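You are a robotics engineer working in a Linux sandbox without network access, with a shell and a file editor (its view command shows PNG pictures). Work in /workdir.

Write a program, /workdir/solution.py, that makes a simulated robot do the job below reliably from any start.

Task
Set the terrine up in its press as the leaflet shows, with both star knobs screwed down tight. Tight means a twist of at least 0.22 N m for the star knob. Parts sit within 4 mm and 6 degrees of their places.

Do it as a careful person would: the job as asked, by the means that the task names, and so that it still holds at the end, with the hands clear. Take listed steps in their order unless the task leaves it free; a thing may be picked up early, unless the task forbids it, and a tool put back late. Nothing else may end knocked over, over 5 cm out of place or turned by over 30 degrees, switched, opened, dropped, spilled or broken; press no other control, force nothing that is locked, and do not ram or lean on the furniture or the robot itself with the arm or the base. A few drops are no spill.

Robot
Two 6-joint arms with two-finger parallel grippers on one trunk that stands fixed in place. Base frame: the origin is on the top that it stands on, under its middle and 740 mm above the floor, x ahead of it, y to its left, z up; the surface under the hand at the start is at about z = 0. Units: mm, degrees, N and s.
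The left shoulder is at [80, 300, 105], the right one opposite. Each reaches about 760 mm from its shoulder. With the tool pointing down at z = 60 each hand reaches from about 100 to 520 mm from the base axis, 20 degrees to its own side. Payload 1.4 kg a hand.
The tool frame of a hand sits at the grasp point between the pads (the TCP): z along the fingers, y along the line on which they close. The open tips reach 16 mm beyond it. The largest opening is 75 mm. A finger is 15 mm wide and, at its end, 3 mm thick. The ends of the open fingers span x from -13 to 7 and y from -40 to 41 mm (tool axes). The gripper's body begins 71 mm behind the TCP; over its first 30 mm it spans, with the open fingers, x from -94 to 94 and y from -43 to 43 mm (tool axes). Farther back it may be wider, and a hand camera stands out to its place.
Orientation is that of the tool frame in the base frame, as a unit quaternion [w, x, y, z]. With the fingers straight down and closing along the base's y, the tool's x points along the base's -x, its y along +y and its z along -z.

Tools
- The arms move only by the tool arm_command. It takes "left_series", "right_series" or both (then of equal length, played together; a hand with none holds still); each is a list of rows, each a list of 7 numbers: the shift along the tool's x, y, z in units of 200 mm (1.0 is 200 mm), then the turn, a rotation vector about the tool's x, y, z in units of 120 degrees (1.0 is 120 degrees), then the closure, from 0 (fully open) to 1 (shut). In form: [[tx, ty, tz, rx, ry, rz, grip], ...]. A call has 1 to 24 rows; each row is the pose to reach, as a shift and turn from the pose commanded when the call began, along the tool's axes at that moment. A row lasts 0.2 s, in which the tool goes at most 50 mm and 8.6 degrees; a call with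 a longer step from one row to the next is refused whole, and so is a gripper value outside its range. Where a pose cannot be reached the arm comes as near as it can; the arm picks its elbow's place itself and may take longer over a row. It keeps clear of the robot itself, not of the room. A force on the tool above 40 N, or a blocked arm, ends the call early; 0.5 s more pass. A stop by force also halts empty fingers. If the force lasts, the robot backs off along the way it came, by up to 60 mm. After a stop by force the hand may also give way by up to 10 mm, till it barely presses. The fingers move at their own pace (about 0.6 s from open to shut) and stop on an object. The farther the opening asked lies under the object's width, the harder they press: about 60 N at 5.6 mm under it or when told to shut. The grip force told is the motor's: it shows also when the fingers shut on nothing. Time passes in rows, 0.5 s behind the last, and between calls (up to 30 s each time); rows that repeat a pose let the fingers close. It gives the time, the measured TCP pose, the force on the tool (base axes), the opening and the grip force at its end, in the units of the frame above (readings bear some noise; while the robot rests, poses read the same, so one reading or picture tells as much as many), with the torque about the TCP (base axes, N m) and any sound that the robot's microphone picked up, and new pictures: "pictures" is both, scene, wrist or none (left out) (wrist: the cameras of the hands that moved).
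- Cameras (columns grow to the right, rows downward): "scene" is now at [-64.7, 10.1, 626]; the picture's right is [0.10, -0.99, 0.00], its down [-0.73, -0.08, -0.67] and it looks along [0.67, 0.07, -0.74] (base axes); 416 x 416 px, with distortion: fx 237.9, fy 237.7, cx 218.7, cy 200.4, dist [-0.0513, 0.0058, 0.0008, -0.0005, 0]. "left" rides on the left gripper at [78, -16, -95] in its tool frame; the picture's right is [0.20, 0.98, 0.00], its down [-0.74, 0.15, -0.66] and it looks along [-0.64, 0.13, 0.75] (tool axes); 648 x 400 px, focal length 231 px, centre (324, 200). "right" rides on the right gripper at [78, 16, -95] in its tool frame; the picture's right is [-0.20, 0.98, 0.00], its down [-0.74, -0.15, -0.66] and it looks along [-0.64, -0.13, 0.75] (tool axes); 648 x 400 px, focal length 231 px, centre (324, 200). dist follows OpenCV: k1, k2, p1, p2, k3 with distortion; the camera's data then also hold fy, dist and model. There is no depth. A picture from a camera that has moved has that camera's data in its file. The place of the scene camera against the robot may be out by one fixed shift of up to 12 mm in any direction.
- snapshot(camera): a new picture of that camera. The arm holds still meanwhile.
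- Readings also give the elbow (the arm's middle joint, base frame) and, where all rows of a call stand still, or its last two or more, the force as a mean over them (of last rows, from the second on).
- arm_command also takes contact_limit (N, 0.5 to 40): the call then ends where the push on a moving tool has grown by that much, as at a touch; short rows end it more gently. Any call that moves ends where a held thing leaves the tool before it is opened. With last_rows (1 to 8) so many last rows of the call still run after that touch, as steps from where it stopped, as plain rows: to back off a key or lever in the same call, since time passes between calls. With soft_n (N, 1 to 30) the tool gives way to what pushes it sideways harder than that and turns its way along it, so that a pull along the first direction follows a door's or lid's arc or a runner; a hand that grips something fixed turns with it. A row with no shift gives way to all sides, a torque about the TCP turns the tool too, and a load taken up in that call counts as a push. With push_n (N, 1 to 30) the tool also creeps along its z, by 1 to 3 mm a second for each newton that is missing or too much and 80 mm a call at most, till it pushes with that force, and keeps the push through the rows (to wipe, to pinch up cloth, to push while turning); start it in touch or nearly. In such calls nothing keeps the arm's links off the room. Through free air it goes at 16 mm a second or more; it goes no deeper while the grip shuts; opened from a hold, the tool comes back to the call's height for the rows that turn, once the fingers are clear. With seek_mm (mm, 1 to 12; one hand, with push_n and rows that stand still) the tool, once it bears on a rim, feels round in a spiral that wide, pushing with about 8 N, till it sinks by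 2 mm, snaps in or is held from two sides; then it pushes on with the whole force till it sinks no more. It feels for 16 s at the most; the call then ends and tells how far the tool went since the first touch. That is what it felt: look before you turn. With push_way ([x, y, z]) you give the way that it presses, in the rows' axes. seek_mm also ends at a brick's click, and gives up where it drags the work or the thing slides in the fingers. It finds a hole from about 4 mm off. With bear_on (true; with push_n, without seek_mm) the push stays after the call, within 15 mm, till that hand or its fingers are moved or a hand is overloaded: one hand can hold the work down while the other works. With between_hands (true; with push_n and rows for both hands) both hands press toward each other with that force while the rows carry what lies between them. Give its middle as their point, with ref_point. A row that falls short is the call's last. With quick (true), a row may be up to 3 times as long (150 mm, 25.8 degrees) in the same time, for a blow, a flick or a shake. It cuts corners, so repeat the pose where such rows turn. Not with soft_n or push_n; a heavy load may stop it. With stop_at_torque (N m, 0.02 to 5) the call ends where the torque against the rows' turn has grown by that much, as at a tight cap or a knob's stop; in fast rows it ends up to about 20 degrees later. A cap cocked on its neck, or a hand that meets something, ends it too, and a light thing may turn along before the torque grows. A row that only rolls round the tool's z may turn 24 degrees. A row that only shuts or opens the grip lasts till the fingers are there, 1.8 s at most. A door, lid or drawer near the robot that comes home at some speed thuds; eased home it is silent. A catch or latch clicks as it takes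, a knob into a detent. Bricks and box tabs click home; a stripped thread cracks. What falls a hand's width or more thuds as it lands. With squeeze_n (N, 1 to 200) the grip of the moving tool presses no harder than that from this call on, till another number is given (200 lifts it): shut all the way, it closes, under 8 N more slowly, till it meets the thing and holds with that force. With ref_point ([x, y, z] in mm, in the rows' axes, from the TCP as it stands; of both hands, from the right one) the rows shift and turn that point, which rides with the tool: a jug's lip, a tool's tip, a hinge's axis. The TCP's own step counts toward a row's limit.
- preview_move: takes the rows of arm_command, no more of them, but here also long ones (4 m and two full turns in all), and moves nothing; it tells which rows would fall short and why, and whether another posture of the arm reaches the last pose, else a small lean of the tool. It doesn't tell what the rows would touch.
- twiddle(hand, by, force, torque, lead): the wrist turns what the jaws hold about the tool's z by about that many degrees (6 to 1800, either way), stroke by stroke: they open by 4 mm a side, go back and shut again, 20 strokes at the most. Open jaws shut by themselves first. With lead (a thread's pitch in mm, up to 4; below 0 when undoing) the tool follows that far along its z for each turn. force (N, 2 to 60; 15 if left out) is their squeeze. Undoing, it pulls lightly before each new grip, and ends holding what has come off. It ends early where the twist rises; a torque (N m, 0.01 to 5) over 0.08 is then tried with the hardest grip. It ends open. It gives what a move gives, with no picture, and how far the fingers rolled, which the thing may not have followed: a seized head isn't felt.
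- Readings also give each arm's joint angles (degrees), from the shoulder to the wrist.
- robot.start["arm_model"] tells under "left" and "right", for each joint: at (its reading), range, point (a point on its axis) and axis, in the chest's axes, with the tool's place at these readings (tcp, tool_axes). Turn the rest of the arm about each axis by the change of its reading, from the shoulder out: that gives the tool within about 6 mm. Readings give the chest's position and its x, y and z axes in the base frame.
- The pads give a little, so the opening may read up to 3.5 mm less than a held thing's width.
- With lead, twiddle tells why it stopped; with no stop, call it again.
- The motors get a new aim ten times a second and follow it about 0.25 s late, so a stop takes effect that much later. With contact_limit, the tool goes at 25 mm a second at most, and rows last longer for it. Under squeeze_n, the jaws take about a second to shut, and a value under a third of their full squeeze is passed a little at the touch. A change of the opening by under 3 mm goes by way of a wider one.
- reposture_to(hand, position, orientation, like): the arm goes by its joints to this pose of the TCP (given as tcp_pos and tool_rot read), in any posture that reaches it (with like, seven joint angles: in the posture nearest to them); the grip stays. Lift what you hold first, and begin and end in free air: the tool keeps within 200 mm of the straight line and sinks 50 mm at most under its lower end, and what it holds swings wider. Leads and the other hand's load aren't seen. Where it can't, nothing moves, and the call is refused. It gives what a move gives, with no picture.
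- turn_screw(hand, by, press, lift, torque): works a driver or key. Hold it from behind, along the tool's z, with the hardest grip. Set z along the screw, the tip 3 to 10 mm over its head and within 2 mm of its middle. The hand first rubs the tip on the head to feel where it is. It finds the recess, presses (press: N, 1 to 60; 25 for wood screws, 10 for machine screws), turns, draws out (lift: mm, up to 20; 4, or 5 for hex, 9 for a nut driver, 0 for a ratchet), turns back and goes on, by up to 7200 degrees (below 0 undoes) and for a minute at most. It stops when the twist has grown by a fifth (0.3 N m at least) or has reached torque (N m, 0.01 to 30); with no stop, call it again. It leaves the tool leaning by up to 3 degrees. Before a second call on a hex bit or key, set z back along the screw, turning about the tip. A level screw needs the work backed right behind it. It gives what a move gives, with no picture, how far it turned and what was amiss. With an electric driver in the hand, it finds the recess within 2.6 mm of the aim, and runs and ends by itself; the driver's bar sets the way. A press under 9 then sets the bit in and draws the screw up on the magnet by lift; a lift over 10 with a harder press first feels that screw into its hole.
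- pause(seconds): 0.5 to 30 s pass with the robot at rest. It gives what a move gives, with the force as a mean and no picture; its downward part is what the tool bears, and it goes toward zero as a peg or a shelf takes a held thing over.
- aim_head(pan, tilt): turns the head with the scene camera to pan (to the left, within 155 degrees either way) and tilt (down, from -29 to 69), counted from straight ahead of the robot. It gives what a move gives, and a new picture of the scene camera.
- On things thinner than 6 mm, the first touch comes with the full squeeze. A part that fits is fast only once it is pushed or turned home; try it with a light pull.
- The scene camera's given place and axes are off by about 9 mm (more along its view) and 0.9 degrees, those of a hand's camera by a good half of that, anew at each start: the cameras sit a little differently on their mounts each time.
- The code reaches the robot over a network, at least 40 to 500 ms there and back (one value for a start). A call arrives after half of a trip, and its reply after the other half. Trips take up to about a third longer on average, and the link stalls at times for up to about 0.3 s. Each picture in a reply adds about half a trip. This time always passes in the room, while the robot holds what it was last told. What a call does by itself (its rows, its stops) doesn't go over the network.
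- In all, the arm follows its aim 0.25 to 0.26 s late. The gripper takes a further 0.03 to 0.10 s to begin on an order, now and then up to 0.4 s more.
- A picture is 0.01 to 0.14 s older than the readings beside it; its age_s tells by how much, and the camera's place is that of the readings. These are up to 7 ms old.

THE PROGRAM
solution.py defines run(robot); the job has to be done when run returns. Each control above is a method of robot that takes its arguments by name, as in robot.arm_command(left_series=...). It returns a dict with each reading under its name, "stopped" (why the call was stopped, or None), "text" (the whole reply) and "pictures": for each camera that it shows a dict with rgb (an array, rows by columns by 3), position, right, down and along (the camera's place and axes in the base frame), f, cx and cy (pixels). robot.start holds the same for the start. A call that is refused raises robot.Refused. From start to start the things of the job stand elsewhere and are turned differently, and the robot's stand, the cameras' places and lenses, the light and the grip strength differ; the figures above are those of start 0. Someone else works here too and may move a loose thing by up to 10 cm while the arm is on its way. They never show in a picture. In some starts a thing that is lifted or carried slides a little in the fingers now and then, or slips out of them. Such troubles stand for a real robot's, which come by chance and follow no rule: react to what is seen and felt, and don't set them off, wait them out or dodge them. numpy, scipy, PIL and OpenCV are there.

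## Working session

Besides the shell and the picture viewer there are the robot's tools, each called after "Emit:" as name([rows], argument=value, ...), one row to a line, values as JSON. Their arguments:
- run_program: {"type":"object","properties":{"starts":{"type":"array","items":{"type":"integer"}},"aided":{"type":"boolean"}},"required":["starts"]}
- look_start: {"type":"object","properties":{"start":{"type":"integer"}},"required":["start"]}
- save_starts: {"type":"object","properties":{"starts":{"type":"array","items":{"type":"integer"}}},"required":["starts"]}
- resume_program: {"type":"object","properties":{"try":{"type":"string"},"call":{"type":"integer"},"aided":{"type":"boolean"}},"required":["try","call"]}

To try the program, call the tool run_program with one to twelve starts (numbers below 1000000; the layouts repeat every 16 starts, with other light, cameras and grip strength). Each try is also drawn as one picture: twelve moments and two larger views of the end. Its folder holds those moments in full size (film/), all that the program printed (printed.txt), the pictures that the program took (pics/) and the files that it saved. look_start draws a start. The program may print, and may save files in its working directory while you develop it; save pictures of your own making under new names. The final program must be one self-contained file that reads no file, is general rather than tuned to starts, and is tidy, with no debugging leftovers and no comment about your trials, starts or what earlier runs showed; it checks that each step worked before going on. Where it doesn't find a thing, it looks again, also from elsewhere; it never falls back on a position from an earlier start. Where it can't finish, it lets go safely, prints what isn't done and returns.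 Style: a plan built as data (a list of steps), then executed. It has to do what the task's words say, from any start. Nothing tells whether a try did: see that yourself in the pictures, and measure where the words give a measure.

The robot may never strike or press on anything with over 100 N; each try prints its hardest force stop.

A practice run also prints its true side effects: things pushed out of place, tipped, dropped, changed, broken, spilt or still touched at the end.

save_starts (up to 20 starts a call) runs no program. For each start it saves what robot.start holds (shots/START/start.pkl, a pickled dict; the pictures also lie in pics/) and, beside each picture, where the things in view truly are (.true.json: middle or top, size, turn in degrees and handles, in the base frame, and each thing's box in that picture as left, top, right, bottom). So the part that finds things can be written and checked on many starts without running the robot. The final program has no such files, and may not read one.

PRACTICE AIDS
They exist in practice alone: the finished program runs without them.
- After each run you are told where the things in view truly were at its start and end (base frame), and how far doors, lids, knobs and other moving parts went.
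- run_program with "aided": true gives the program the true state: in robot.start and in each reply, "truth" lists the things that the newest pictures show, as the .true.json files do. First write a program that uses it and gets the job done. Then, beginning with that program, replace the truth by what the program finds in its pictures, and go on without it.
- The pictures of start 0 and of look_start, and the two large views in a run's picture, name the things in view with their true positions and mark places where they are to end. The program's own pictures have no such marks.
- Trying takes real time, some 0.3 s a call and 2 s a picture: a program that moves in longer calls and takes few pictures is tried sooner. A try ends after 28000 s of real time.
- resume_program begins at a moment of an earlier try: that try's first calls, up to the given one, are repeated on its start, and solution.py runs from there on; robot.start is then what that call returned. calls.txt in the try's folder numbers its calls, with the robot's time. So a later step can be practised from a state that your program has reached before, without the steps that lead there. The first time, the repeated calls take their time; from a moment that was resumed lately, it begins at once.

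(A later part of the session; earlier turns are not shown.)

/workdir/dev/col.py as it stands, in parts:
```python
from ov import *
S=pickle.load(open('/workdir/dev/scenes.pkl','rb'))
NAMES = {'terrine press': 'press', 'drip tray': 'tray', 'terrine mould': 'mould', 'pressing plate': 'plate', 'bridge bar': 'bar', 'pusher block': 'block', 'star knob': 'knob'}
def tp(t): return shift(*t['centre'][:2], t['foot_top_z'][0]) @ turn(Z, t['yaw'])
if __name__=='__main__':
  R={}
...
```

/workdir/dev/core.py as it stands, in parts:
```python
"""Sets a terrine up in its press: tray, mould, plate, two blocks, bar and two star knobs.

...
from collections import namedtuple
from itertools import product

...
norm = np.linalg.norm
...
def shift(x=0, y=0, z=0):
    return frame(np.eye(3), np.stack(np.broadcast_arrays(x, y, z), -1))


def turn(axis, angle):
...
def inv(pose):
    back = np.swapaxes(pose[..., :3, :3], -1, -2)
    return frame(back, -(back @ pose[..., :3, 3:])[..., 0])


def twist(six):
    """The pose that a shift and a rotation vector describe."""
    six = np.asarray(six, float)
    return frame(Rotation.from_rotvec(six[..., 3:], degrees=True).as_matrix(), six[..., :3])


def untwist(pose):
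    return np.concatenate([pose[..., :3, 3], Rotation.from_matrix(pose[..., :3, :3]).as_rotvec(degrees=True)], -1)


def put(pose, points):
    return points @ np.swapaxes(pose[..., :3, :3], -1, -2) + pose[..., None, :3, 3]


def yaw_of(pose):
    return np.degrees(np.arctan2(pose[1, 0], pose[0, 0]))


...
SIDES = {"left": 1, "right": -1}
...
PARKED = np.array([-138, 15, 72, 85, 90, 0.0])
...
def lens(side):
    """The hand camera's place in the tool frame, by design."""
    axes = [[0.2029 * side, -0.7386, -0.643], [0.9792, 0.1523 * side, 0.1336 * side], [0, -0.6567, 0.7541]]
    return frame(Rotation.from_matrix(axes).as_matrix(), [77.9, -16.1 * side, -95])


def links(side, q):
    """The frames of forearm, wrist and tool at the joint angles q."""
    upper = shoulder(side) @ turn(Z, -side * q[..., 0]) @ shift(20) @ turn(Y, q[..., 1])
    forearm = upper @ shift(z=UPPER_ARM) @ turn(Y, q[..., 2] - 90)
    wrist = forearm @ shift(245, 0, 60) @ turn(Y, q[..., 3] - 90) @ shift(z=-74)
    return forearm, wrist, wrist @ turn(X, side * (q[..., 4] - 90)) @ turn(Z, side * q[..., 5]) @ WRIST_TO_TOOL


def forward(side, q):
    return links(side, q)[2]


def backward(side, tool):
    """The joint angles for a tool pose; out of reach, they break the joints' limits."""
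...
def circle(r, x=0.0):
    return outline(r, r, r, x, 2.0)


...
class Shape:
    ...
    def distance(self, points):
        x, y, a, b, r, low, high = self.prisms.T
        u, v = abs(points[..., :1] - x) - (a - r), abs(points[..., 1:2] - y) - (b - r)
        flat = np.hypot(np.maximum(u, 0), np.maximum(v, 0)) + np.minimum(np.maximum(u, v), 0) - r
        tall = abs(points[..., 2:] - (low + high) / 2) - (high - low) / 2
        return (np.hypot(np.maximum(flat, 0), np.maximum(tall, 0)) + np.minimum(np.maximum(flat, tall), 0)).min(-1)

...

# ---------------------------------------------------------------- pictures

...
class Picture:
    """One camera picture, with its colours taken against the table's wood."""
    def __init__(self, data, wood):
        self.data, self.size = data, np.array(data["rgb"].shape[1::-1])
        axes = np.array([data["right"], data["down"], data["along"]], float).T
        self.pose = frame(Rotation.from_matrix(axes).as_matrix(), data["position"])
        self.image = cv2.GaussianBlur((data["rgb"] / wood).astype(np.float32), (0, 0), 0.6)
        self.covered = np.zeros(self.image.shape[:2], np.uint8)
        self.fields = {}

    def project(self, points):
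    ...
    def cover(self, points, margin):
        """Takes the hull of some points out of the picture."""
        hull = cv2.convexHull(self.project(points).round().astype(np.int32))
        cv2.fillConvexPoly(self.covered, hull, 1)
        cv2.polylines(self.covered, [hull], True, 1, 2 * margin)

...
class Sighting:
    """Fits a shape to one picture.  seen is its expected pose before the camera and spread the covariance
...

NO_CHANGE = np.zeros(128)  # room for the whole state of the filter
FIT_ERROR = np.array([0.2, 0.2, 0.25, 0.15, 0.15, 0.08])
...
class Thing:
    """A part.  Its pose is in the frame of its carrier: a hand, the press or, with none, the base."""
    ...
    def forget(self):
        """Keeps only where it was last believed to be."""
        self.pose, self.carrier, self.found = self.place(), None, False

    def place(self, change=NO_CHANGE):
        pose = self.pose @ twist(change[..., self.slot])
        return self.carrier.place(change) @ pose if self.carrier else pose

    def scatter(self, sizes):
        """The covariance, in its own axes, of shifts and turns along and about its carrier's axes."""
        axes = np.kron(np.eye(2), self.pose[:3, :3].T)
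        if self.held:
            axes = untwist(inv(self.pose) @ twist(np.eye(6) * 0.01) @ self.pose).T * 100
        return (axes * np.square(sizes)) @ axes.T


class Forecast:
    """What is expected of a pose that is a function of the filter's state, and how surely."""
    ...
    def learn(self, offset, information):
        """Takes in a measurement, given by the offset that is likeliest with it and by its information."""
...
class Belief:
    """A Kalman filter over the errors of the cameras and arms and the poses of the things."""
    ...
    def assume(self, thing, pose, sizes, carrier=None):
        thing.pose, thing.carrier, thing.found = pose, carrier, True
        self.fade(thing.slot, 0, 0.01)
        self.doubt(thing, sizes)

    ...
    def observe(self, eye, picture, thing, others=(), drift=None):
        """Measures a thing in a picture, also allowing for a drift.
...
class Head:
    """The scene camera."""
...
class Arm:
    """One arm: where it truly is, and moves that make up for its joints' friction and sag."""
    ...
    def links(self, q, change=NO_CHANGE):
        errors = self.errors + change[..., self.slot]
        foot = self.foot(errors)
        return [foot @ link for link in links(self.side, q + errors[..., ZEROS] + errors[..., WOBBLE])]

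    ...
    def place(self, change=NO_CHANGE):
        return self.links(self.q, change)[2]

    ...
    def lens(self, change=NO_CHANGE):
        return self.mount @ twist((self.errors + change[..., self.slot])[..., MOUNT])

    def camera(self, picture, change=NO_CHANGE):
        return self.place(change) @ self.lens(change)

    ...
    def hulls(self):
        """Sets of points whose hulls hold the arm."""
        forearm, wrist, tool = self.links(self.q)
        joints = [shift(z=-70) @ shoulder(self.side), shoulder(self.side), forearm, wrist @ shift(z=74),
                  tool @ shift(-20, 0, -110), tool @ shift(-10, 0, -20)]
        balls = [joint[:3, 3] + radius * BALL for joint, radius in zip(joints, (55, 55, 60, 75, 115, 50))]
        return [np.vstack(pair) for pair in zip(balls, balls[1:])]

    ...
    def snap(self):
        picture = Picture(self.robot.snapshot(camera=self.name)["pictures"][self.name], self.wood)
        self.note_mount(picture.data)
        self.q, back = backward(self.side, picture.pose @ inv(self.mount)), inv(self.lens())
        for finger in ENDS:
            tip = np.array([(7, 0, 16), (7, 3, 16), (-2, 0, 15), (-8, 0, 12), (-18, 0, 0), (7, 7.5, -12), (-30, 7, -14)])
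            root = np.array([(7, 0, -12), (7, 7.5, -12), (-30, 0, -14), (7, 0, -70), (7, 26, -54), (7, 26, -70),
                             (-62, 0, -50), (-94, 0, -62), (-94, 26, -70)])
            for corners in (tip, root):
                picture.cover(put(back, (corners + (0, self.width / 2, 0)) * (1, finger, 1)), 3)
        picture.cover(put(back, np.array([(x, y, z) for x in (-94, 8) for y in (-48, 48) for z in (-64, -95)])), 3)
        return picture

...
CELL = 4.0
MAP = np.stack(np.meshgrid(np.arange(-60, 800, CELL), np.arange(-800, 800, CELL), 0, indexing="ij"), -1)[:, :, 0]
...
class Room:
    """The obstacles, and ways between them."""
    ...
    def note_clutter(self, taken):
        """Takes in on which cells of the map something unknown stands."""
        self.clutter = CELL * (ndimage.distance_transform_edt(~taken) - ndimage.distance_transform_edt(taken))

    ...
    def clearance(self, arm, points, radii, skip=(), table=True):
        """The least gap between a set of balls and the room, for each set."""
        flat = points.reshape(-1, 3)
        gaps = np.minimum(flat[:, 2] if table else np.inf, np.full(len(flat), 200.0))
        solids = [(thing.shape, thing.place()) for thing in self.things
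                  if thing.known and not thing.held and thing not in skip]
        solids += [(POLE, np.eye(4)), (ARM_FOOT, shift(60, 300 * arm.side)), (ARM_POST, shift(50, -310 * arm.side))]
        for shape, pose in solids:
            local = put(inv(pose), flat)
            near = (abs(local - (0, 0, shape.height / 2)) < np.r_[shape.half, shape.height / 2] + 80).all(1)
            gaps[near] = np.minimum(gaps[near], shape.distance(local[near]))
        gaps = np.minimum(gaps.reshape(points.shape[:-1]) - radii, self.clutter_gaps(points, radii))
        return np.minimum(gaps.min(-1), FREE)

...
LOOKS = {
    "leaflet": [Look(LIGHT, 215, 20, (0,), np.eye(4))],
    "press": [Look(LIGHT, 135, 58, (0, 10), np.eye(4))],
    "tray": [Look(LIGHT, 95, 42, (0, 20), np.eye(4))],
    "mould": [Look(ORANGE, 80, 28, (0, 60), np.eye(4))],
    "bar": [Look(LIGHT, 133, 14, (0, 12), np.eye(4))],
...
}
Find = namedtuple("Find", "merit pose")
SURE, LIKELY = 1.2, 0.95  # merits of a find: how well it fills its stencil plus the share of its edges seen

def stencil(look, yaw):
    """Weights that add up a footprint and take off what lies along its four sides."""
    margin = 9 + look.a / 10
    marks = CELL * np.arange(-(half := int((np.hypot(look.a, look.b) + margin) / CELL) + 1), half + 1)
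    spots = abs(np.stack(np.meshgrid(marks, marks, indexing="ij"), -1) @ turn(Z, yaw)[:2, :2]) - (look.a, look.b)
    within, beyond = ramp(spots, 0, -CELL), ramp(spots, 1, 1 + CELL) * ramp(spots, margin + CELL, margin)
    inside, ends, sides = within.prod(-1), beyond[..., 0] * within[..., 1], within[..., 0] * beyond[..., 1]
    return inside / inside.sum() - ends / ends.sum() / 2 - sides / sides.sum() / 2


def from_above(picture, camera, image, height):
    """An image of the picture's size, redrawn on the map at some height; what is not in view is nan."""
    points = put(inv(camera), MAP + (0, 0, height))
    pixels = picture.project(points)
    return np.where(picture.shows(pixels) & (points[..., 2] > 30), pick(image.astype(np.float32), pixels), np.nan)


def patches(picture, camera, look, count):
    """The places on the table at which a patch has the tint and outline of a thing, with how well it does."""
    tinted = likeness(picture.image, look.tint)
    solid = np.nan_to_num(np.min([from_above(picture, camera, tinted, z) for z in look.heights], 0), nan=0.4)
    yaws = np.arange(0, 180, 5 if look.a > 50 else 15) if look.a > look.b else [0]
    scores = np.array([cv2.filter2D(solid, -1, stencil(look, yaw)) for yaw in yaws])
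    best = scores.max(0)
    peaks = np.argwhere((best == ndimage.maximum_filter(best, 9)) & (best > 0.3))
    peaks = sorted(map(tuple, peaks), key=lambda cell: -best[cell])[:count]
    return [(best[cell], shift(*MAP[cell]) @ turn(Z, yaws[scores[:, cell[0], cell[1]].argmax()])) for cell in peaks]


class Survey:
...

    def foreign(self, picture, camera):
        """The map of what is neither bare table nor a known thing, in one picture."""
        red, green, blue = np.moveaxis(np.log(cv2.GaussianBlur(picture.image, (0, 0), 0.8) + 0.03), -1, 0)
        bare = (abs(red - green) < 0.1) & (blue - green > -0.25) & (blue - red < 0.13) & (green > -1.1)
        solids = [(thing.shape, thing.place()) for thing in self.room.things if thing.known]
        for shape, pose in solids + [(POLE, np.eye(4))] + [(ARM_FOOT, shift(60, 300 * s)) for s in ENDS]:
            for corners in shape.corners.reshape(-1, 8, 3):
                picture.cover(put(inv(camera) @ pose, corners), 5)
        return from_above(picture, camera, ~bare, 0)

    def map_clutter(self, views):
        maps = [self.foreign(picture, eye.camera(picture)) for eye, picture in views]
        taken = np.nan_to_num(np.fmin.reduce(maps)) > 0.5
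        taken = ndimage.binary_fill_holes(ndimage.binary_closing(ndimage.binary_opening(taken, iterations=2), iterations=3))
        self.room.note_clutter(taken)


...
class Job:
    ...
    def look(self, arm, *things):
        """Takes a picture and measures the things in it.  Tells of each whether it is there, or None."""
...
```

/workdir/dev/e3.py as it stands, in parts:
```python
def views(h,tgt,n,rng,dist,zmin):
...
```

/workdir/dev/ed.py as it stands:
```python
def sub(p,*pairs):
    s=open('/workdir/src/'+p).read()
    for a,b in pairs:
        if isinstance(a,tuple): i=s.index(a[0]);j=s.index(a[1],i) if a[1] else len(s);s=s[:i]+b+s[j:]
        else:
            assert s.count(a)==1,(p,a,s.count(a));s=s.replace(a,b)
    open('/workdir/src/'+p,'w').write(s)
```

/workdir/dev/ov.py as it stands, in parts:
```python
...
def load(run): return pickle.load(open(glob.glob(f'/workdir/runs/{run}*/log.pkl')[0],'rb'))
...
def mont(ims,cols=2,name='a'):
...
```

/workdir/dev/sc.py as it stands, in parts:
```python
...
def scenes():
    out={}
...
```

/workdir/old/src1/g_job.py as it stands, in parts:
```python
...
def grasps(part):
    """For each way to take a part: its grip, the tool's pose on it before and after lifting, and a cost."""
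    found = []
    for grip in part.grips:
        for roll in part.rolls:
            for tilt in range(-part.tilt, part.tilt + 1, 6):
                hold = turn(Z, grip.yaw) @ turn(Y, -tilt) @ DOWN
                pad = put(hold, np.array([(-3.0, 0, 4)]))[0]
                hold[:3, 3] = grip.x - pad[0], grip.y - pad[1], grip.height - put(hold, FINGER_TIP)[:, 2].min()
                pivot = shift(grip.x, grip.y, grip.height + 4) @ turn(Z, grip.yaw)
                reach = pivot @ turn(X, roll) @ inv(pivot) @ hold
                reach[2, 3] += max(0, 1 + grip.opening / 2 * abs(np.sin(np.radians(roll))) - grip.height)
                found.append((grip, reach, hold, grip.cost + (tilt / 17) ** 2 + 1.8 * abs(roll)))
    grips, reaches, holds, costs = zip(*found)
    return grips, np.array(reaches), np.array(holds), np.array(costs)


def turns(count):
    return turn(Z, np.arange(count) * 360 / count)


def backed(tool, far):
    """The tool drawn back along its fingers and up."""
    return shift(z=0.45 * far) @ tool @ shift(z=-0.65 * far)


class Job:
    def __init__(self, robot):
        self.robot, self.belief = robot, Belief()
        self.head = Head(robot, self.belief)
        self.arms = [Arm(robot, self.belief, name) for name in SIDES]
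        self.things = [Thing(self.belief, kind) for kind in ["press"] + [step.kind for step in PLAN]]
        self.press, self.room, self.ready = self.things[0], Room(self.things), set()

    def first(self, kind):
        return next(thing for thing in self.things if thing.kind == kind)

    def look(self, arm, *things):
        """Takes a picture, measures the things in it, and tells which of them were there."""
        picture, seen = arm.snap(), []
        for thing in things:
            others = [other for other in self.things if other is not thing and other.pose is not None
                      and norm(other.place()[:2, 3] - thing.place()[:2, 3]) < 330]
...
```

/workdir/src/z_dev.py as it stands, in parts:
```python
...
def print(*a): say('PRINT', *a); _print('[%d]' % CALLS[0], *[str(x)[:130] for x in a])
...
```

View /workdir/v/a.png

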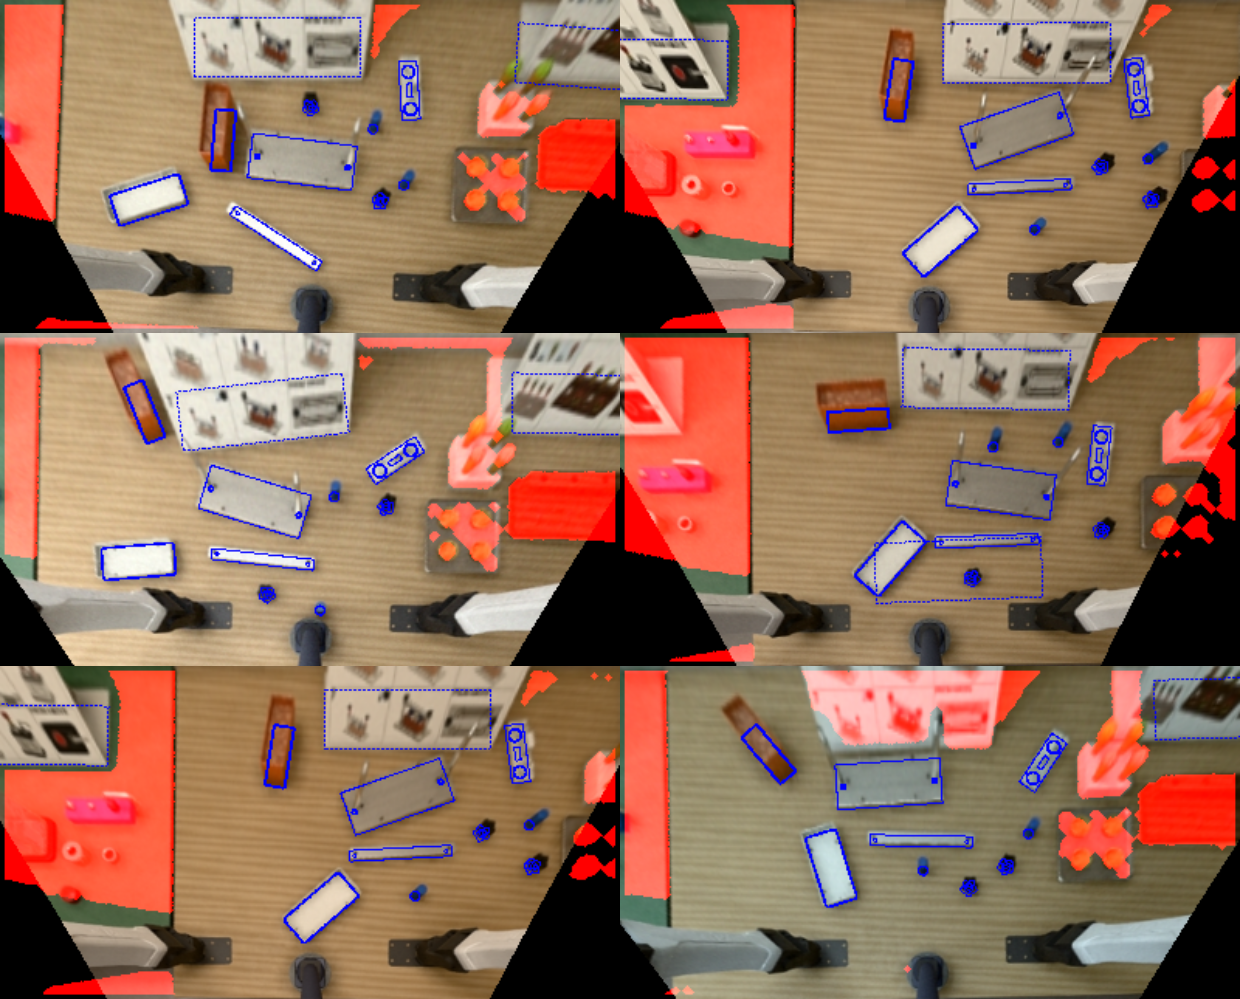

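View /workdir/start0/pics/000_scene.png

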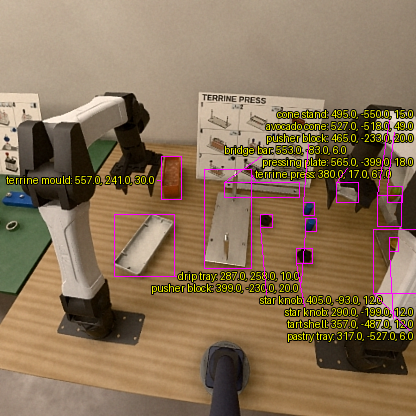

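```bash
cd /workdir/runs; ls 015_start16; for r in 015_start*; do echo $r; grep SEAT $r/say.txt | sed 's/.*SEAT //' | awk '{printf "%s | ", $0}' | tr -s ' ' | cut -c1-330; echo; done; grep -n -B14 -A6 "SEAT mould" 015_start16/say.txt | cut -c1-220
```

```text
calls.txt
film
film.png
log.pkl
pics
printed.txt
say.txt
solution.py
015_start16
tray [ 1.1 -0.3 0.2] [-0.8 -0.8 10.7] | mould [ 1.4 -0.3 0.3] [-0.9 -1. 14.7] | plate [ 1. -1.1 0.6] [-1. 0.3 58.9] | block [ 0.9 -1.1 0.4] [-48.9 0.2 68.9] | block [ 1.1 -0.1 0.5] [46.9 0.4 69.9] | bar [2. 5.6 1.1] [ -1.9 -0.5 115.6] | bar [ 0.6 -0. 0.2] [ -0.4 -0.3 110. ] | 

015_start17
tray [0.9 0.2 0.3] [ 0.4 -0.8 11.2] | mould [2.2 2.3 1.3] [ 1.2 1.9 17.3] | plate [ 2.5 -0.2 0.3] [ 0.2 2.5 59.8] | block [2. 0.2 0.4] [-48.1 2. 70.2] | 

015_start19
tray [1.5 1. 0.3] [ 0.4 1.4 12. ] | mould [2.5 0.2 0.7] [-0.1 2.5 15.2] | plate [0.6 0. 0.4] [-0.6 0.2 60. ] | block [ 0.7 -0.6 0.6] [-48.6 -0.1 69.4] | block [0.6 0.1 0.5] [47.7 -0.6 70.1] | bar [0.7 3.6 1.7] [ 0.6 0.5 113.6] | 

015_start20
tray [1.5 1.7 0.5] [ 1.4 0.5 12.7] | mould [1.8 1. 0.6] [ 1.7 -0.6 16. ] | plate [1.8 0. 1.5] [-1.1 1.4 60. ] | block [ 0.8 -0.2 0.6] [-48.8 0.1 69.8] | block [ 1.6 -0.3 0.7] [47. 1.3 69.7] | bar [0.6 0.3 0.3] [ -0.3 -0.4 110.3] | 

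015_start21

015_start22
tray [2.4 0.3 0.4] [-1. -2.2 11.3] | 

015_start23
tray [2.4 1. 0.5] [ 2.2 -0.7 12. ] | mould [0.8 0.7 0.7] [ 0.4 0.7 15.7] | plate [ 1. -0.2 0.7] [-0.8 0.7 59.8] | block [ 1.2 -1. 0.9] [-47.7 1.2 69. ] | block [ 0.8 -1.1 0.6] [48.7 0.3 68.9] | 

015_start24
tray [ 1.2 -0.3 0.4] [ 1.2 0.1 10.7] | mould [ 1. -0.1 0.4] [ 0.9 -0.3 14.9] | plate [ 1.4 -0.7 0.8] [ 0.9 -1. 59.3] | block [ 1.5 -0.3 0.2] [-46.7 -0.7 69.7] | block [ 1.5 -0.7 0.3] [49.5 -0.2 69.3] | bar [ 0.5 -0.5 0.3] [ 0.3 -0.4 109.5] | 

015_start26
tray [1.3 0.5 0.3] [-0.8 -1. 11.5] | mould [0.8 1.7 0.8] [ 0.7 -0.3 16.7] | plate [1.9 0. 0.9] [-1.9 -0.3 60. ] | block [ 1.7 -0.5 0.6] [-49.3 -1.2 69.5] | block [1.3 0.3 0.9] [47. -0.8 70.3] | bar [ 2.3 -0.6 0.2] [ -2.3 -0.1 109.4] | 

015_start27
tray [1.2 1.2 0.5] [-0.1 -1.2 12.2] | mould [1.6 1.4 0.4] [-0.2 -1.6 16.4] | plate [ 1.9 -0.6 1.5] [-1.7 -0.8 59.4] | block [ 1.6 -0.3 0.5] [-48.6 -1.5 69.7] | block [ 0.5 -0.8 0.6] [47.9 -0.5 69.2] | bar [0.2 0.4 0.3] [ 0.2 -0.1 110.4] | 

015_start29
tray [1.6 0.5 0.2] [ 1.2 -1. 11.5] | mould [0.2 0.6 0.7] [-0.2 0.2 15.6] | plate [ 1.7 -0.6 0.8] [-1.4 -1. 59.4] | block [ 1.7 -0.5 0.3] [-49.4 -0.9 69.5] | block [ 1.9 -1.2 0.4] [46.1 -0.5 68.8] | 

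015_start31
tray [ 1.8 -0.2 0.3] [-0.3 -1.8 10.8] | mould [0.6 2.3 0.9] [ 0.4 -0.5 17.3] | plate [ 1.1 -0.5 0.6] [ 1.1 0.1 59.5] | block [ 0.5 -1.3 0.8] [-47.7 -0.4 68.7] | block [ 0.7 -0.8 0.5] [48.5 -0.4 69.2] | bar [0.8 1.8 0.9] [ 0.5 0.5 111.8] | 

37-[50]    obs left tray OK s0.63 l175 [-0.   0.1 -0.  -0.   0.  -0. ] wide s0.66 at [379.7  14.8  20.9] err [-0.3 -1.2 -0.1] yaw -0.2 tilt 0
38-[50]    obs left mould* OK s0.77 l310 [0.  0.1 0.1 0.1 0.  0. ] wide s0.77 at [379.9  15.   73. ] err [ 1.9 -1.  -0. ] yaw -0.2 tilt 1
39-[51]       mv insert.settle.glide [-0.3  0.7 20.5  0.3  0.2  0. ] F [2.3, -3.8, -4.5] w 55.8
40-[52]    obs left press OK s0.82 l440 [ 0.2 -0.   0.6 -0.1 -0.  -0. ] wide s0.82 at [380.3  15.7  66.8] err [ 0.3 -1.3 -0.2] yaw -0.2 tilt 0
41-[52]    obs left tray OK s0.66 l180 [-0.   0.1  0.  -0.   0.  -0.1] wide s0.68 at [379.7  14.7  20.9] err [-0.3 -1.3 -0.1] yaw -0.3 tilt 0
42-[52]    obs left mould* OK s0.78 l258 [-0.1 -0.1 -0.1  0.   0.   0.1] wide s0.78 at [379.8  15.7  65.1] err [ 1.8 -1.3  0.1] yaw -0.0 tilt 0
43-[53]       mv insert.settle.glide [-0.2  0.6 18.6  0.2  0.3  0.2] F [1.8, -2.3, -5.2] w 55.8
44-[54]       mv insert.sinks.glide [-0.6 -0.   9.3 -0.   0.1  0. ] F [2.9, -2.8, -3.7] w 55.8
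45-[55]       mv insert.sinks.glide [ 0.6 -0.5  1.4 -0.  -0.1 -0.2] F [0.6, -0.2, -3.2] w 55.8
46-[56]       mv insert.sinks.glide [-0.7 -0.3 -1.7  0.2  0.  -0.3] F [-0.8, 0.7, 3.8] w 55.8
47-[57]       mv place.release.relax [-0.5 -0.5 -0.9  0.1  0.1 -0.3] F [-1.0, 2.0, -0.4] w 55.8
48-[60]    obs left press OK s0.72 l994 [-0.9 -0.5  0.1 -0.1 -0.  -0. ] wide s0.72 at [380.2  15.7  66.8] err [ 0.2 -1.3 -0.2] yaw -0.3 tilt 0
49-[60]    obs left tray OK s0.57 l481 [-0.9  0.1 -0.  -0.1  0.1 -0.1] wide s0.58 at [380.5  14.6  20.9] err [ 0.5 -1.4 -0.1] yaw -0.4 tilt 0
50-[60]    obs left mould OK s0.85 l363 [ 0.7  0.3  0.7  0.  -0.  -0. ] at [379.2  14.6  44.7] err [ 0.2 -1.4 -0.3] yaw -0.5 tilt 0
51:[60]    SEAT mould [ 1.4 -0.3  0.3] [-0.9 -1.  14.7]
52-[60] CHOOSE plate 16.64 ('right', (0, 0, 20, 90), array([ 18.8, -18.8,  88.6])) 0.0s
53-[66]    obs right fingers* OK s0.94 l812 [ 2.4 -4.2  5.3 -0.4  0.3  0. ] at [ 357.5 -163.3  188.5]
54-[67]    obs right press OK s0.88 l201 [-10.7  -1.4  -2.1  -0.4   0.3   1.5] at [380.   15.7  66.8] err [ 0.  -1.3 -0.2] yaw -0.3 tilt 0
55-[69]    obs right press OK s0.71 l573 [ 8.4 -3.6 -0.8 -1.4 -0.5  0. ] wide s0.71 at [381.5  16.9  66.8] err [ 1.5 -0.1 -0.2] yaw -0.1 tilt 0
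56-[71]    obs right press OK s0.73 l607 [ 2.9 -2.   0.2 -0.2 -0.2 -0.1] wide s0.72 at [381.4  16.9  66.8] err [ 1.4 -0.1 -0.2] yaw -0.2 tilt 0
57-[73]    obs right press OK s0.77 l417 [ 4.3  0.1  1.4  0.1 -0.6 -0.2] wide s0.78 at [381.5  17.   66.8] err [ 1.5  0.  -0.2] yaw -0.1 tilt 0
```

```bash
cd /workdir/dev; cat > off.py <<'E'
from ov import *
NAMES = {'terrine press': 'press', 'drip tray': 'tray', 'terrine mould': 'mould', 'pressing plate': 'plate', 'bridge bar': 'bar', 'pusher block': 'block', 'star knob': 'knob'}
for r in sys.argv[1:]:
    L=load(r);last={}
    for e in L:
        if e['kind']!='obs' or not e['truth']: continue
        P=[t for t in e['truth'] if t['name']=='terrine press']
        if not P: continue
        T=inv(shift(*P[0]['centre'][:2])@turn(Z,P[0]['yaw']))
        for t in e['truth']:
            k=NAMES.get(t['name'])
            if k in('tray','mould','plate','block'):
                c=put(T,np.array([t['centre']],float))[0]
                z={'tray':11,'mould':15,'plate':60,'block':70}[k]
                if norm(c[:2])<60 and abs(t['foot_top_z'][0]-z)<2:
                    if k=='block': k+='+-'[int(c[0]<0)];c[0]-=48*np.sign(c[0])
                    if k not in last or norm(last[k][-1][1]-c[:2])>1.2: last.setdefault(k,[]).append((e['n'],c[:2]))
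    print(r,' | '.join(k+' '+' '.join('%d(%.1f,%.1f)'%(n,*c) for n,c in v) for k,v in last.items()))
E
python3 off.py 015_start16 015_start24 015_start17 015_start19 015_start20 015_start26 015_start27 015_start31 015_start29 015_start23; python3 -c "
import json;print(json.load(open('/workdir/shots/0/pics/000_scene.true.json'))['things'][0])"
```

```text
015_start16 tray 39(0.0,-1.0) | mould 60(-1.0,-1.0) | plate 102(-1.0,-0.0) 332(-2.9,-1.2) | block- 124(-2.0,0.3) 226(-3.0,-1.8) | block+ 149(-3.0,-0.4)
015_start24 tray 39(0.0,-0.0) | mould 67(0.3,-1.0) | plate 108(0.3,-1.0) 161(2.2,-0.4) | block- 134(2.4,-1.4) 161(3.1,-0.1) | block+ 161(2.0,0.6)
015_start17 tray 42(-0.9,0.3) | mould 98(-0.6,1.3) 195(-3.4,2.3) | plate 122(0.1,3.2) 183(-3.1,3.2) 195(-5.0,3.9) | block- 141(-1.3,2.0) 183(-4.5,2.1)
015_start19 tray 43(-1.0,1.0) | mould 70(1.1,2.0) | plate 122(-1.0,0.0) 150(0.0,1.0) | block- 150(1.0,0.6) | block+ 176(0.0,0.3)
015_start20 tray 54(1.0,1.0) | mould 114(0.0,0.0) | plate 143(-1.0,1.0) | block- 164(-1.0,-0.9) | block+ 187(-0.0,0.8)
015_start26 tray 52(1.0,-0.3) | mould 97(0.0,0.0) 139(-0.6,-1.9) | plate 139(-2.2,-0.3) | block- 162(-0.7,-1.0) | block+ 183(-0.9,-0.6)
015_start27 tray 51(0.0,-1.0) | mould 77(1.0,-1.0) | plate 103(0.0,-1.0) | block- 124(0.0,-2.0) | block+ 144(-0.0,-1.0)
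015_start31 tray 39(-1.0,-1.0) | mould 95(0.0,0.0) | plate 119(1.0,-0.0) | block- 139(1.0,-1.2) | block+ 164(1.0,-0.9)
015_start29 tray 41(0.2,-1.0) | mould 99(-1.1,0.8) | plate 128(-2.0,-0.3) 176(-0.8,-1.1) | block- 152(-0.3,-1.6) | block+ 176(-1.2,-1.7)
015_start23 tray 44(-1.0,-1.0) | mould 70(-1.0,0.0) | plate 110(-1.0,1.0) | block- 130(-1.0,2.0) | block+ 153(-1.0,2.0)
{'name': 'terrine press', 'centre': [380.0, 17.0, 67.0], 'size': [270.0, 116.0, 134.0], 'yaw': -2.0, 'tilt': 0, 'foot_top_z': [0.0, 134.0], 'box': [204, 169, 251, 268]}
```

```bash
cd /workdir/dev; cat > tq.py <<'E'
from ov import *
for r in sys.argv[1:]:
    L=load(r);runs=[];cur=None
    for e in L:
        if e['kind']=='move' and 'tighten' in e['who'] and 'approach' not in e['who']:
            if cur is None: cur=[];runs.append(cur)
            cur.append(e)
        elif e['kind']=='obs': cur=None
    for c in runs:
        shut=[e for e in c if e['w']<50]
        light=[e['tq'][2] for e in shut if len(e['aims'])>9]
        if not light: continue
        tilt=np.degrees(np.arccos(-forward(SIDES[c[0]['h']],c[0]['q'])[2,2]))
        print(r[-7:],c[0]['h'][0],'tilt %.0f'%tilt,'n',len(light),'idle %.2f..%.2f..%.2f'%(min(light[:-2] or [0]),np.median(light),max(light[:-2] or [0])),'last',light[-3:],'w %.0f'%shut[-1]['w'],'firm',' '.join('%.2f'%e['tq'][2] for e in shut if len(e['aims'])<=9)[-110:])
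E
python3 tq.py $(cd ../runs; ls -d 014* 015*)
```

```text
Traceback (most recent call last):
  File "/workdir/dev/tq.py", line 5, in <module>
    if e['kind']=='move' and 'tighten' in e['who'] and 'approach' not in e['who']:
                                          ~^^^^^^^
KeyError: 'who'
```

```bash
cd /workdir/dev; python3 tq.py $(cd ../runs; ls -d 015*) | cut -c1-220
```

```text
start16 l tilt 18 n 31 idle 0.02..0.07..0.12 last [0.04, 0.15, 0.41] w 40 firm 0.05 0.26 0.42 0.64 0.12
start16 l tilt 36 n 30 idle 0.03..0.09..0.17 last [0.08, 0.14, 0.3] w 41 firm -0.08 0.31 0.71 -0.04
start19 r tilt 35 n 29 idle 0.05..0.09..0.18 last [0.06, 0.1, 0.32] w 40 firm -0.17 0.32 0.47 0.03
start19 l tilt 18 n 30 idle 0.02..0.08..0.15 last [0.02, 0.21, 0.32] w 41 firm 0.04 0.26 0.45 0.49 0.06
start20 l tilt 19 n 30 idle 0.03..0.08..0.15 last [0.05, 0.13, 0.45] w 41 firm -0.05 0.19 0.36 0.48 0.03
start20 r tilt 16 n 30 idle 0.02..0.07..0.10 last [0.06, 0.17, 0.35] w 41 firm -0.06 0.20 0.40 0.61 0.05
start24 l tilt 34 n 30 idle 0.03..0.08..0.14 last [0.1, 0.13, 0.27] w 41 firm -0.14 0.20 0.40 0.50 0.07
start24 l tilt 18 n 30 idle 0.05..0.08..0.13 last [0.13, 0.16, 0.35] w 40 firm 0.09 0.28 0.46 0.58 -0.06
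start26 r tilt 16 n 30 idle 0.02..0.08..0.11 last [0.03, 0.18, 0.35] w 41 firm -0.04 0.23 0.37 0.44 0.46 0.53 0.07
start26 r tilt 17 n 30 idle 0.04..0.08..0.11 last [0.06, 0.12, 0.36] w 41 firm 0.07 0.29 0.44 0.48 0.01
start27 r tilt 24 n 31 idle 0.00..0.08..0.14 last [0.13, 0.25, 0.33] w 40 firm -0.03 0.23 0.34 0.52 0.08
start27 r tilt 18 n 30 idle 0.01..0.06..0.12 last [0.06, 0.07, 0.25] w 40 firm 0.05 0.36 0.47 0.08
start31 r tilt 16 n 30 idle 0.04..0.08..0.11 last [0.05, 0.14, 0.29] w 41 firm 0.02 0.24 0.38 0.46 0.57 0.04
start31 r tilt 16 n 30 idle 0.02..0.08..0.12 last [0.12, 0.08, 0.32] w 41 firm -0.05 0.22 0.36 0.47 0.05
```

```bash
cd /workdir/dev; cat > /tmp/e.py <<'E'
from ed import sub
sub('h_survey.py',
(('Find = namedtuple','def stencil'),'''Find = namedtuple("Find", "merit pose carrier eye picture")
SURE, LIKELY = 1.25, 1.1  # merits of a find: how well it fills its stencil plus the share of its edges seen
HUNCH = 0.65  # stands in for the stencil where a thing is looked for at a given place


'''),
(('    peaks = sorted(map','    def foreign'),'''    found = []
    for i, j in sorted(peaks, key=lambda cell: -best[tuple(cell)])[:count]:
        spot = shift(*MAP[i, j]) @ turn(Z, yaws[scores[:, i, j].argmax()])
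        found.append((best[i, j], spot @ turn(Z, 180 * (put(inv(spot), camera[None, :3, 3])[0, 1] > 0))))
    return found


class Finder:
    """Looks for things in views, which are pairs of a camera and its picture."""

    def __init__(self, belief, room):
        self.belief, self.room, self.hunches, self.refuted = belief, room, [], []

    @property
    def missing(self):
        return [thing for thing in self.room.things if not thing.found]

    def others(self, thing):
        return [other for other in self.room.things if other.known and other is not thing]

    def taken(self, thing, pose):
        """Whether a pose would put a thing into the middle of another."""
        middle = put(pose, np.array([(*thing.shape.prisms[0, :2], 6.0)]))
        return any(other.shape.distance(put(inv(other.place()), middle))[0] < 4 for other in self.others(thing))

    def search(self, thing, eye, picture):
        """Fits a thing's edges to every patch that looks like it, and to every hunch."""
        camera = eye.camera(picture)
        others = [(other.shape, inv(camera) @ other.place()) for other in self.others(thing)]
        guesses = [(score, spot @ look.rest, None) for look in LOOKS[thing.kind]
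                   for score, spot in patches(picture, camera, look, 5) if not self.taken(thing, spot @ look.rest)]
        guesses += [(HUNCH, pose, carrier) for kind, pose, carrier in self.hunches
                    if kind == thing.kind and (carrier or not self.taken(thing, pose))]
        for score, pose, carrier in guesses:
            sizes = (6, 6, *((3, 3, 3) if carrier else (0.1, 0.1, 0.1)), 25 if thing.kind == "knob" else 4)
            fit = Sighting(picture, thing.shape, inv(camera) @ pose, scatter(pose, sizes), others).fit()
            if fit and fit.length > 20:
                pose = pose @ twist(fit.offset)
                doubts = sum(kind == thing.kind and norm(place - pose[:3, 3]) < 25 for kind, place in self.refuted)
                yield Find(score + fit.support - 0.12 * doubts, pose, carrier, eye, picture)

    def locate(self, thing, views, least):
        """Takes the best find as a thing's pose, if it has that much merit."""
        finds = [find for view in views for find in self.search(thing, *view) if find.merit > least]
        if finds:
            _, pose, carrier, eye, picture = max(finds, key=lambda find: find.merit)
            if thing.kind == "press" and pose[:3, 0] @ thing.pose[:3, 0] < 0:
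                pose = pose @ turn(Z, 180)
            if carrier:
                self.belief.assume(thing, inv(carrier.place()) @ pose, (4, 4, 3, 3, 3, 4), carrier)
            else:
                self.belief.assume(thing, pose, (50, 50, 0.1, 0.1, 0.1, 30))
                forecast = Forecast(self.belief, lambda change: inv(eye.camera(picture, change)) @ thing.place(change))
                forecast.learn(np.zeros(6), np.linalg.inv(thing.scatter((3, 3, 99, 99, 99, 3))))
        return bool(finds)

    def measure(self, thing, views):
        return [self.belief.observe(eye, picture, thing, self.others(thing)) for eye, picture in views]

    def find_leaflets(self, views):
        for leaflet in [Thing(self.belief, "leaflet") for _ in range(3)]:
            if not self.locate(leaflet, views, SURE):
                return
            self.room.things.append(leaflet)

    def review(self, views):
        """Checks the press, and keeps only a hunch of each loose part, since someone may have moved it."""
        for thing in self.room.things:
            if thing.kind == "press" and thing.found:
                seen = self.measure(thing, views)
                if False in seen and True not in seen:
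                    thing.forget()
            elif thing.part and thing.found and not thing.carrier:
                self.hunches.append((thing.kind, thing.place(), None))
                thing.forget()

    def scan(self, views, least):
        for thing in self.missing:
            if self.locate(thing, views, least):
                self.measure(thing, views)
        self.map_clutter(views[:3])

'''),
('''        solids = [(thing.shape, thing.place()) for thing in self.room.things if thing.known]
''','''        picture = copy(picture)
        picture.covered = picture.covered.copy()
        solids = [(thing.shape, thing.place()) for thing in self.room.things if thing.known]
'''),
('''        taken = ndimage.binary_fill_holes(ndimage.binary_closing(ndimage.binary_opening(taken, iterations=2), iterations=3))
        self.room.note_clutter(taken)''','''        taken = ndimage.binary_closing(ndimage.binary_opening(taken, iterations=2), iterations=3)
        self.room.note_clutter(ndimage.binary_fill_holes(taken))'''),
('''    """The places on the table at which a patch has the tint and outline of a thing, with how well it does."""''',
'''    """How well, and where on the table, patches have the tint and outline of a thing; y points off the camera."""'''))
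sub('a_geometry.py',('from itertools','from copy import copy\nfrom itertools'),
('''def yaw_of''','''def scatter(pose, sizes):
    """The covariance, in the axes of a pose, of shifts and turns of these sizes along and about the outer axes."""
    axes = np.kron(np.eye(2), pose[:3, :3].T)
    return (axes * np.square(sizes)) @ axes.T


def yaw_of'''))
sub('d_belief.py',('np.zeros(128)','np.zeros(144)'),
('''        axes = np.kron(np.eye(2), self.pose[:3, :3].T)
        if self.held:
            axes = untwist(inv(self.pose) @ twist(np.eye(6) * 0.01) @ self.pose).T * 100
''','''        if not self.held:
            return scatter(self.pose, sizes)
        axes = untwist(inv(self.pose) @ twist(np.eye(6) * 0.01) @ self.pose).T * 100
'''))
sub('e_arm.py',('''        return self.place(change) @ self.lens(change)''','''        return self.links(picture.joints, change)[2] @ self.lens(change)'''),
('''        self.q, back = backward(self.side, picture.pose @ inv(self.mount)), inv(self.lens())
''','''        self.q = picture.joints = backward(self.side, picture.pose @ inv(self.mount))
        back = inv(self.lens())
'''))
sub('c_vision.py',('        self.fields = {}\n','        self.fields, self.joints = {}, None\n'))
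sub('f_room.py',('if thing.known and not thing.held and thing not in skip]','if (thing.found or thing.kind == "press") and not thing.held and thing not in skip]'))
E
python3 /tmp/e.py; ../mk.sh
cat > ts.py <<'E'
from ov import *
import core,time
from col import NAMES,tp
S=pickle.load(open('/workdir/dev/scenes.pkl','rb'))
class R0:
    def __init__(s,e): s.start={'pictures':{'scene':e['data']}}
class FakeArm:
    def __init__(s,side): s.side=side;s.q=PARKED;s.links=lambda q:links(side,q)
def truths(E):
    seen={}
    for e in E:
        for t in e['truth']:
            if t['name'] in NAMES: seen[t['name'],tuple(t['centre'])]=t
    return list(seen.values())
FINDS={}
_s=Finder.search
def search(s,th,*v):
    for f in _s(s,th,*v): FINDS.setdefault(th.kind,[]).append(f);yield f
Finder.search=search
def do(r,order=(2,0,1),show=False):
    E=S[r];b=Belief();h=Head(R0(E[2]),b);h.wood=E[0]['wood'];FINDS.clear()
    things=[Thing(b,k) for k in ['press','tray','mould','bar','plate','block','block','knob','knob']]
    room=Room(things);sv=Finder(b,room);views=[];t0=time.time()
    for i in order:
        p=Picture(E[i]['data'],h.wood)
        for s in (1,-1):
            for hull in Arm.hulls(FakeArm(s)): p.cover(put(inv(h.camera(p)),hull),1)
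        views.append((h,p))
    sv.find_leaflets(views);sv.scan(views,SURE)
    T=truths(E[:3]);out=[]
    for k in LOOKS:
        F=FINDS.get(k,[]);tr=[t for t in T if NAMES[t['name']]==k]
        d=lambda f:min([norm(f.pose[:2,3]-t['centre'][:2]) for t in tr],default=999)
        if k=='leaflet': out.append(' '.join('L(%d,%d,%d)%.2f'%(*th.pose[:2,3],yaw_of(th.pose),max([f.merit for f in F if norm(f.pose[:2,3]-th.pose[:2,3])<40],default=0)) for th in things if th.kind==k and th.found)+'/%.2f'%max([f.merit for f in F if not sv.taken(Thing(Belief(),k),f.pose)],default=0));continue
        good=[max([f.merit for f in F if norm(f.pose[:2,3]-t['centre'][:2])<32],default=0) for t in tr]
        out.append('%s %s/%.2f'%(k[:2],','.join('%.2f'%g for g in good),max([f.merit for f in F if d(f)>=32],default=0)))
    err=[min([norm(th.pose[:2,3]-t['centre'][:2]) for t in T if NAMES[t['name']]==th.kind]) if th.found else -1 for th in things[:9]]
    sig=np.sqrt(np.diag(b.covariance))[things[0].slot]
    print(r[-2:],*out,'err',np.array(err).round().astype(int),sig[[0,1,5]].round(1),'%.0fs'%(time.time()-t0),flush=True)
    if show:
        p=Picture(E[2]['data'],h.wood);cam=h.camera(p)
        im=np.nan_to_num(np.stack([from_above(p,cam,E[2]['data']['rgb'][...,c],0) for c in range(3)],-1)).astype(np.uint8).copy()
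        im[room.clutter<0,0]=255
        for th in things:
            if th.found:
                for pt in put(th.pose,th.shape.points): cv2.circle(im,tuple(((pt-MAP[0,0])[1::-1]/CELL).round().astype(int).tolist()),0,(0,0,255))
        return cv2.resize(im[::-1,::-1],None,fx=1.55,fy=1.55)
if __name__=='__main__':
    rs=[r for r in S if r>='015' or r[:3]=='014']
    if len(sys.argv)>1: mont([do(r,show=True) for r in rs if r.split('start')[1] in sys.argv[1:]],2)
    else:
        from multiprocessing import Pool
        Pool(2).map(do,rs)
E
python3 ts.py 2>&1 | cut -c1-250
```

```text
Traceback (most recent call last):
  File "/workdir/dev/ts.py", line 16, in <module>
    _s=Finder.search
       ^^^^^^
NameError: name 'Finder' is not defined. Did you mean: 'Fingers'?Traceback (most recent call last):
  File "/tmp/e.py", line 1, in <module>
    from ed import sub
ModuleNotFoundError: No module named 'ed'
```

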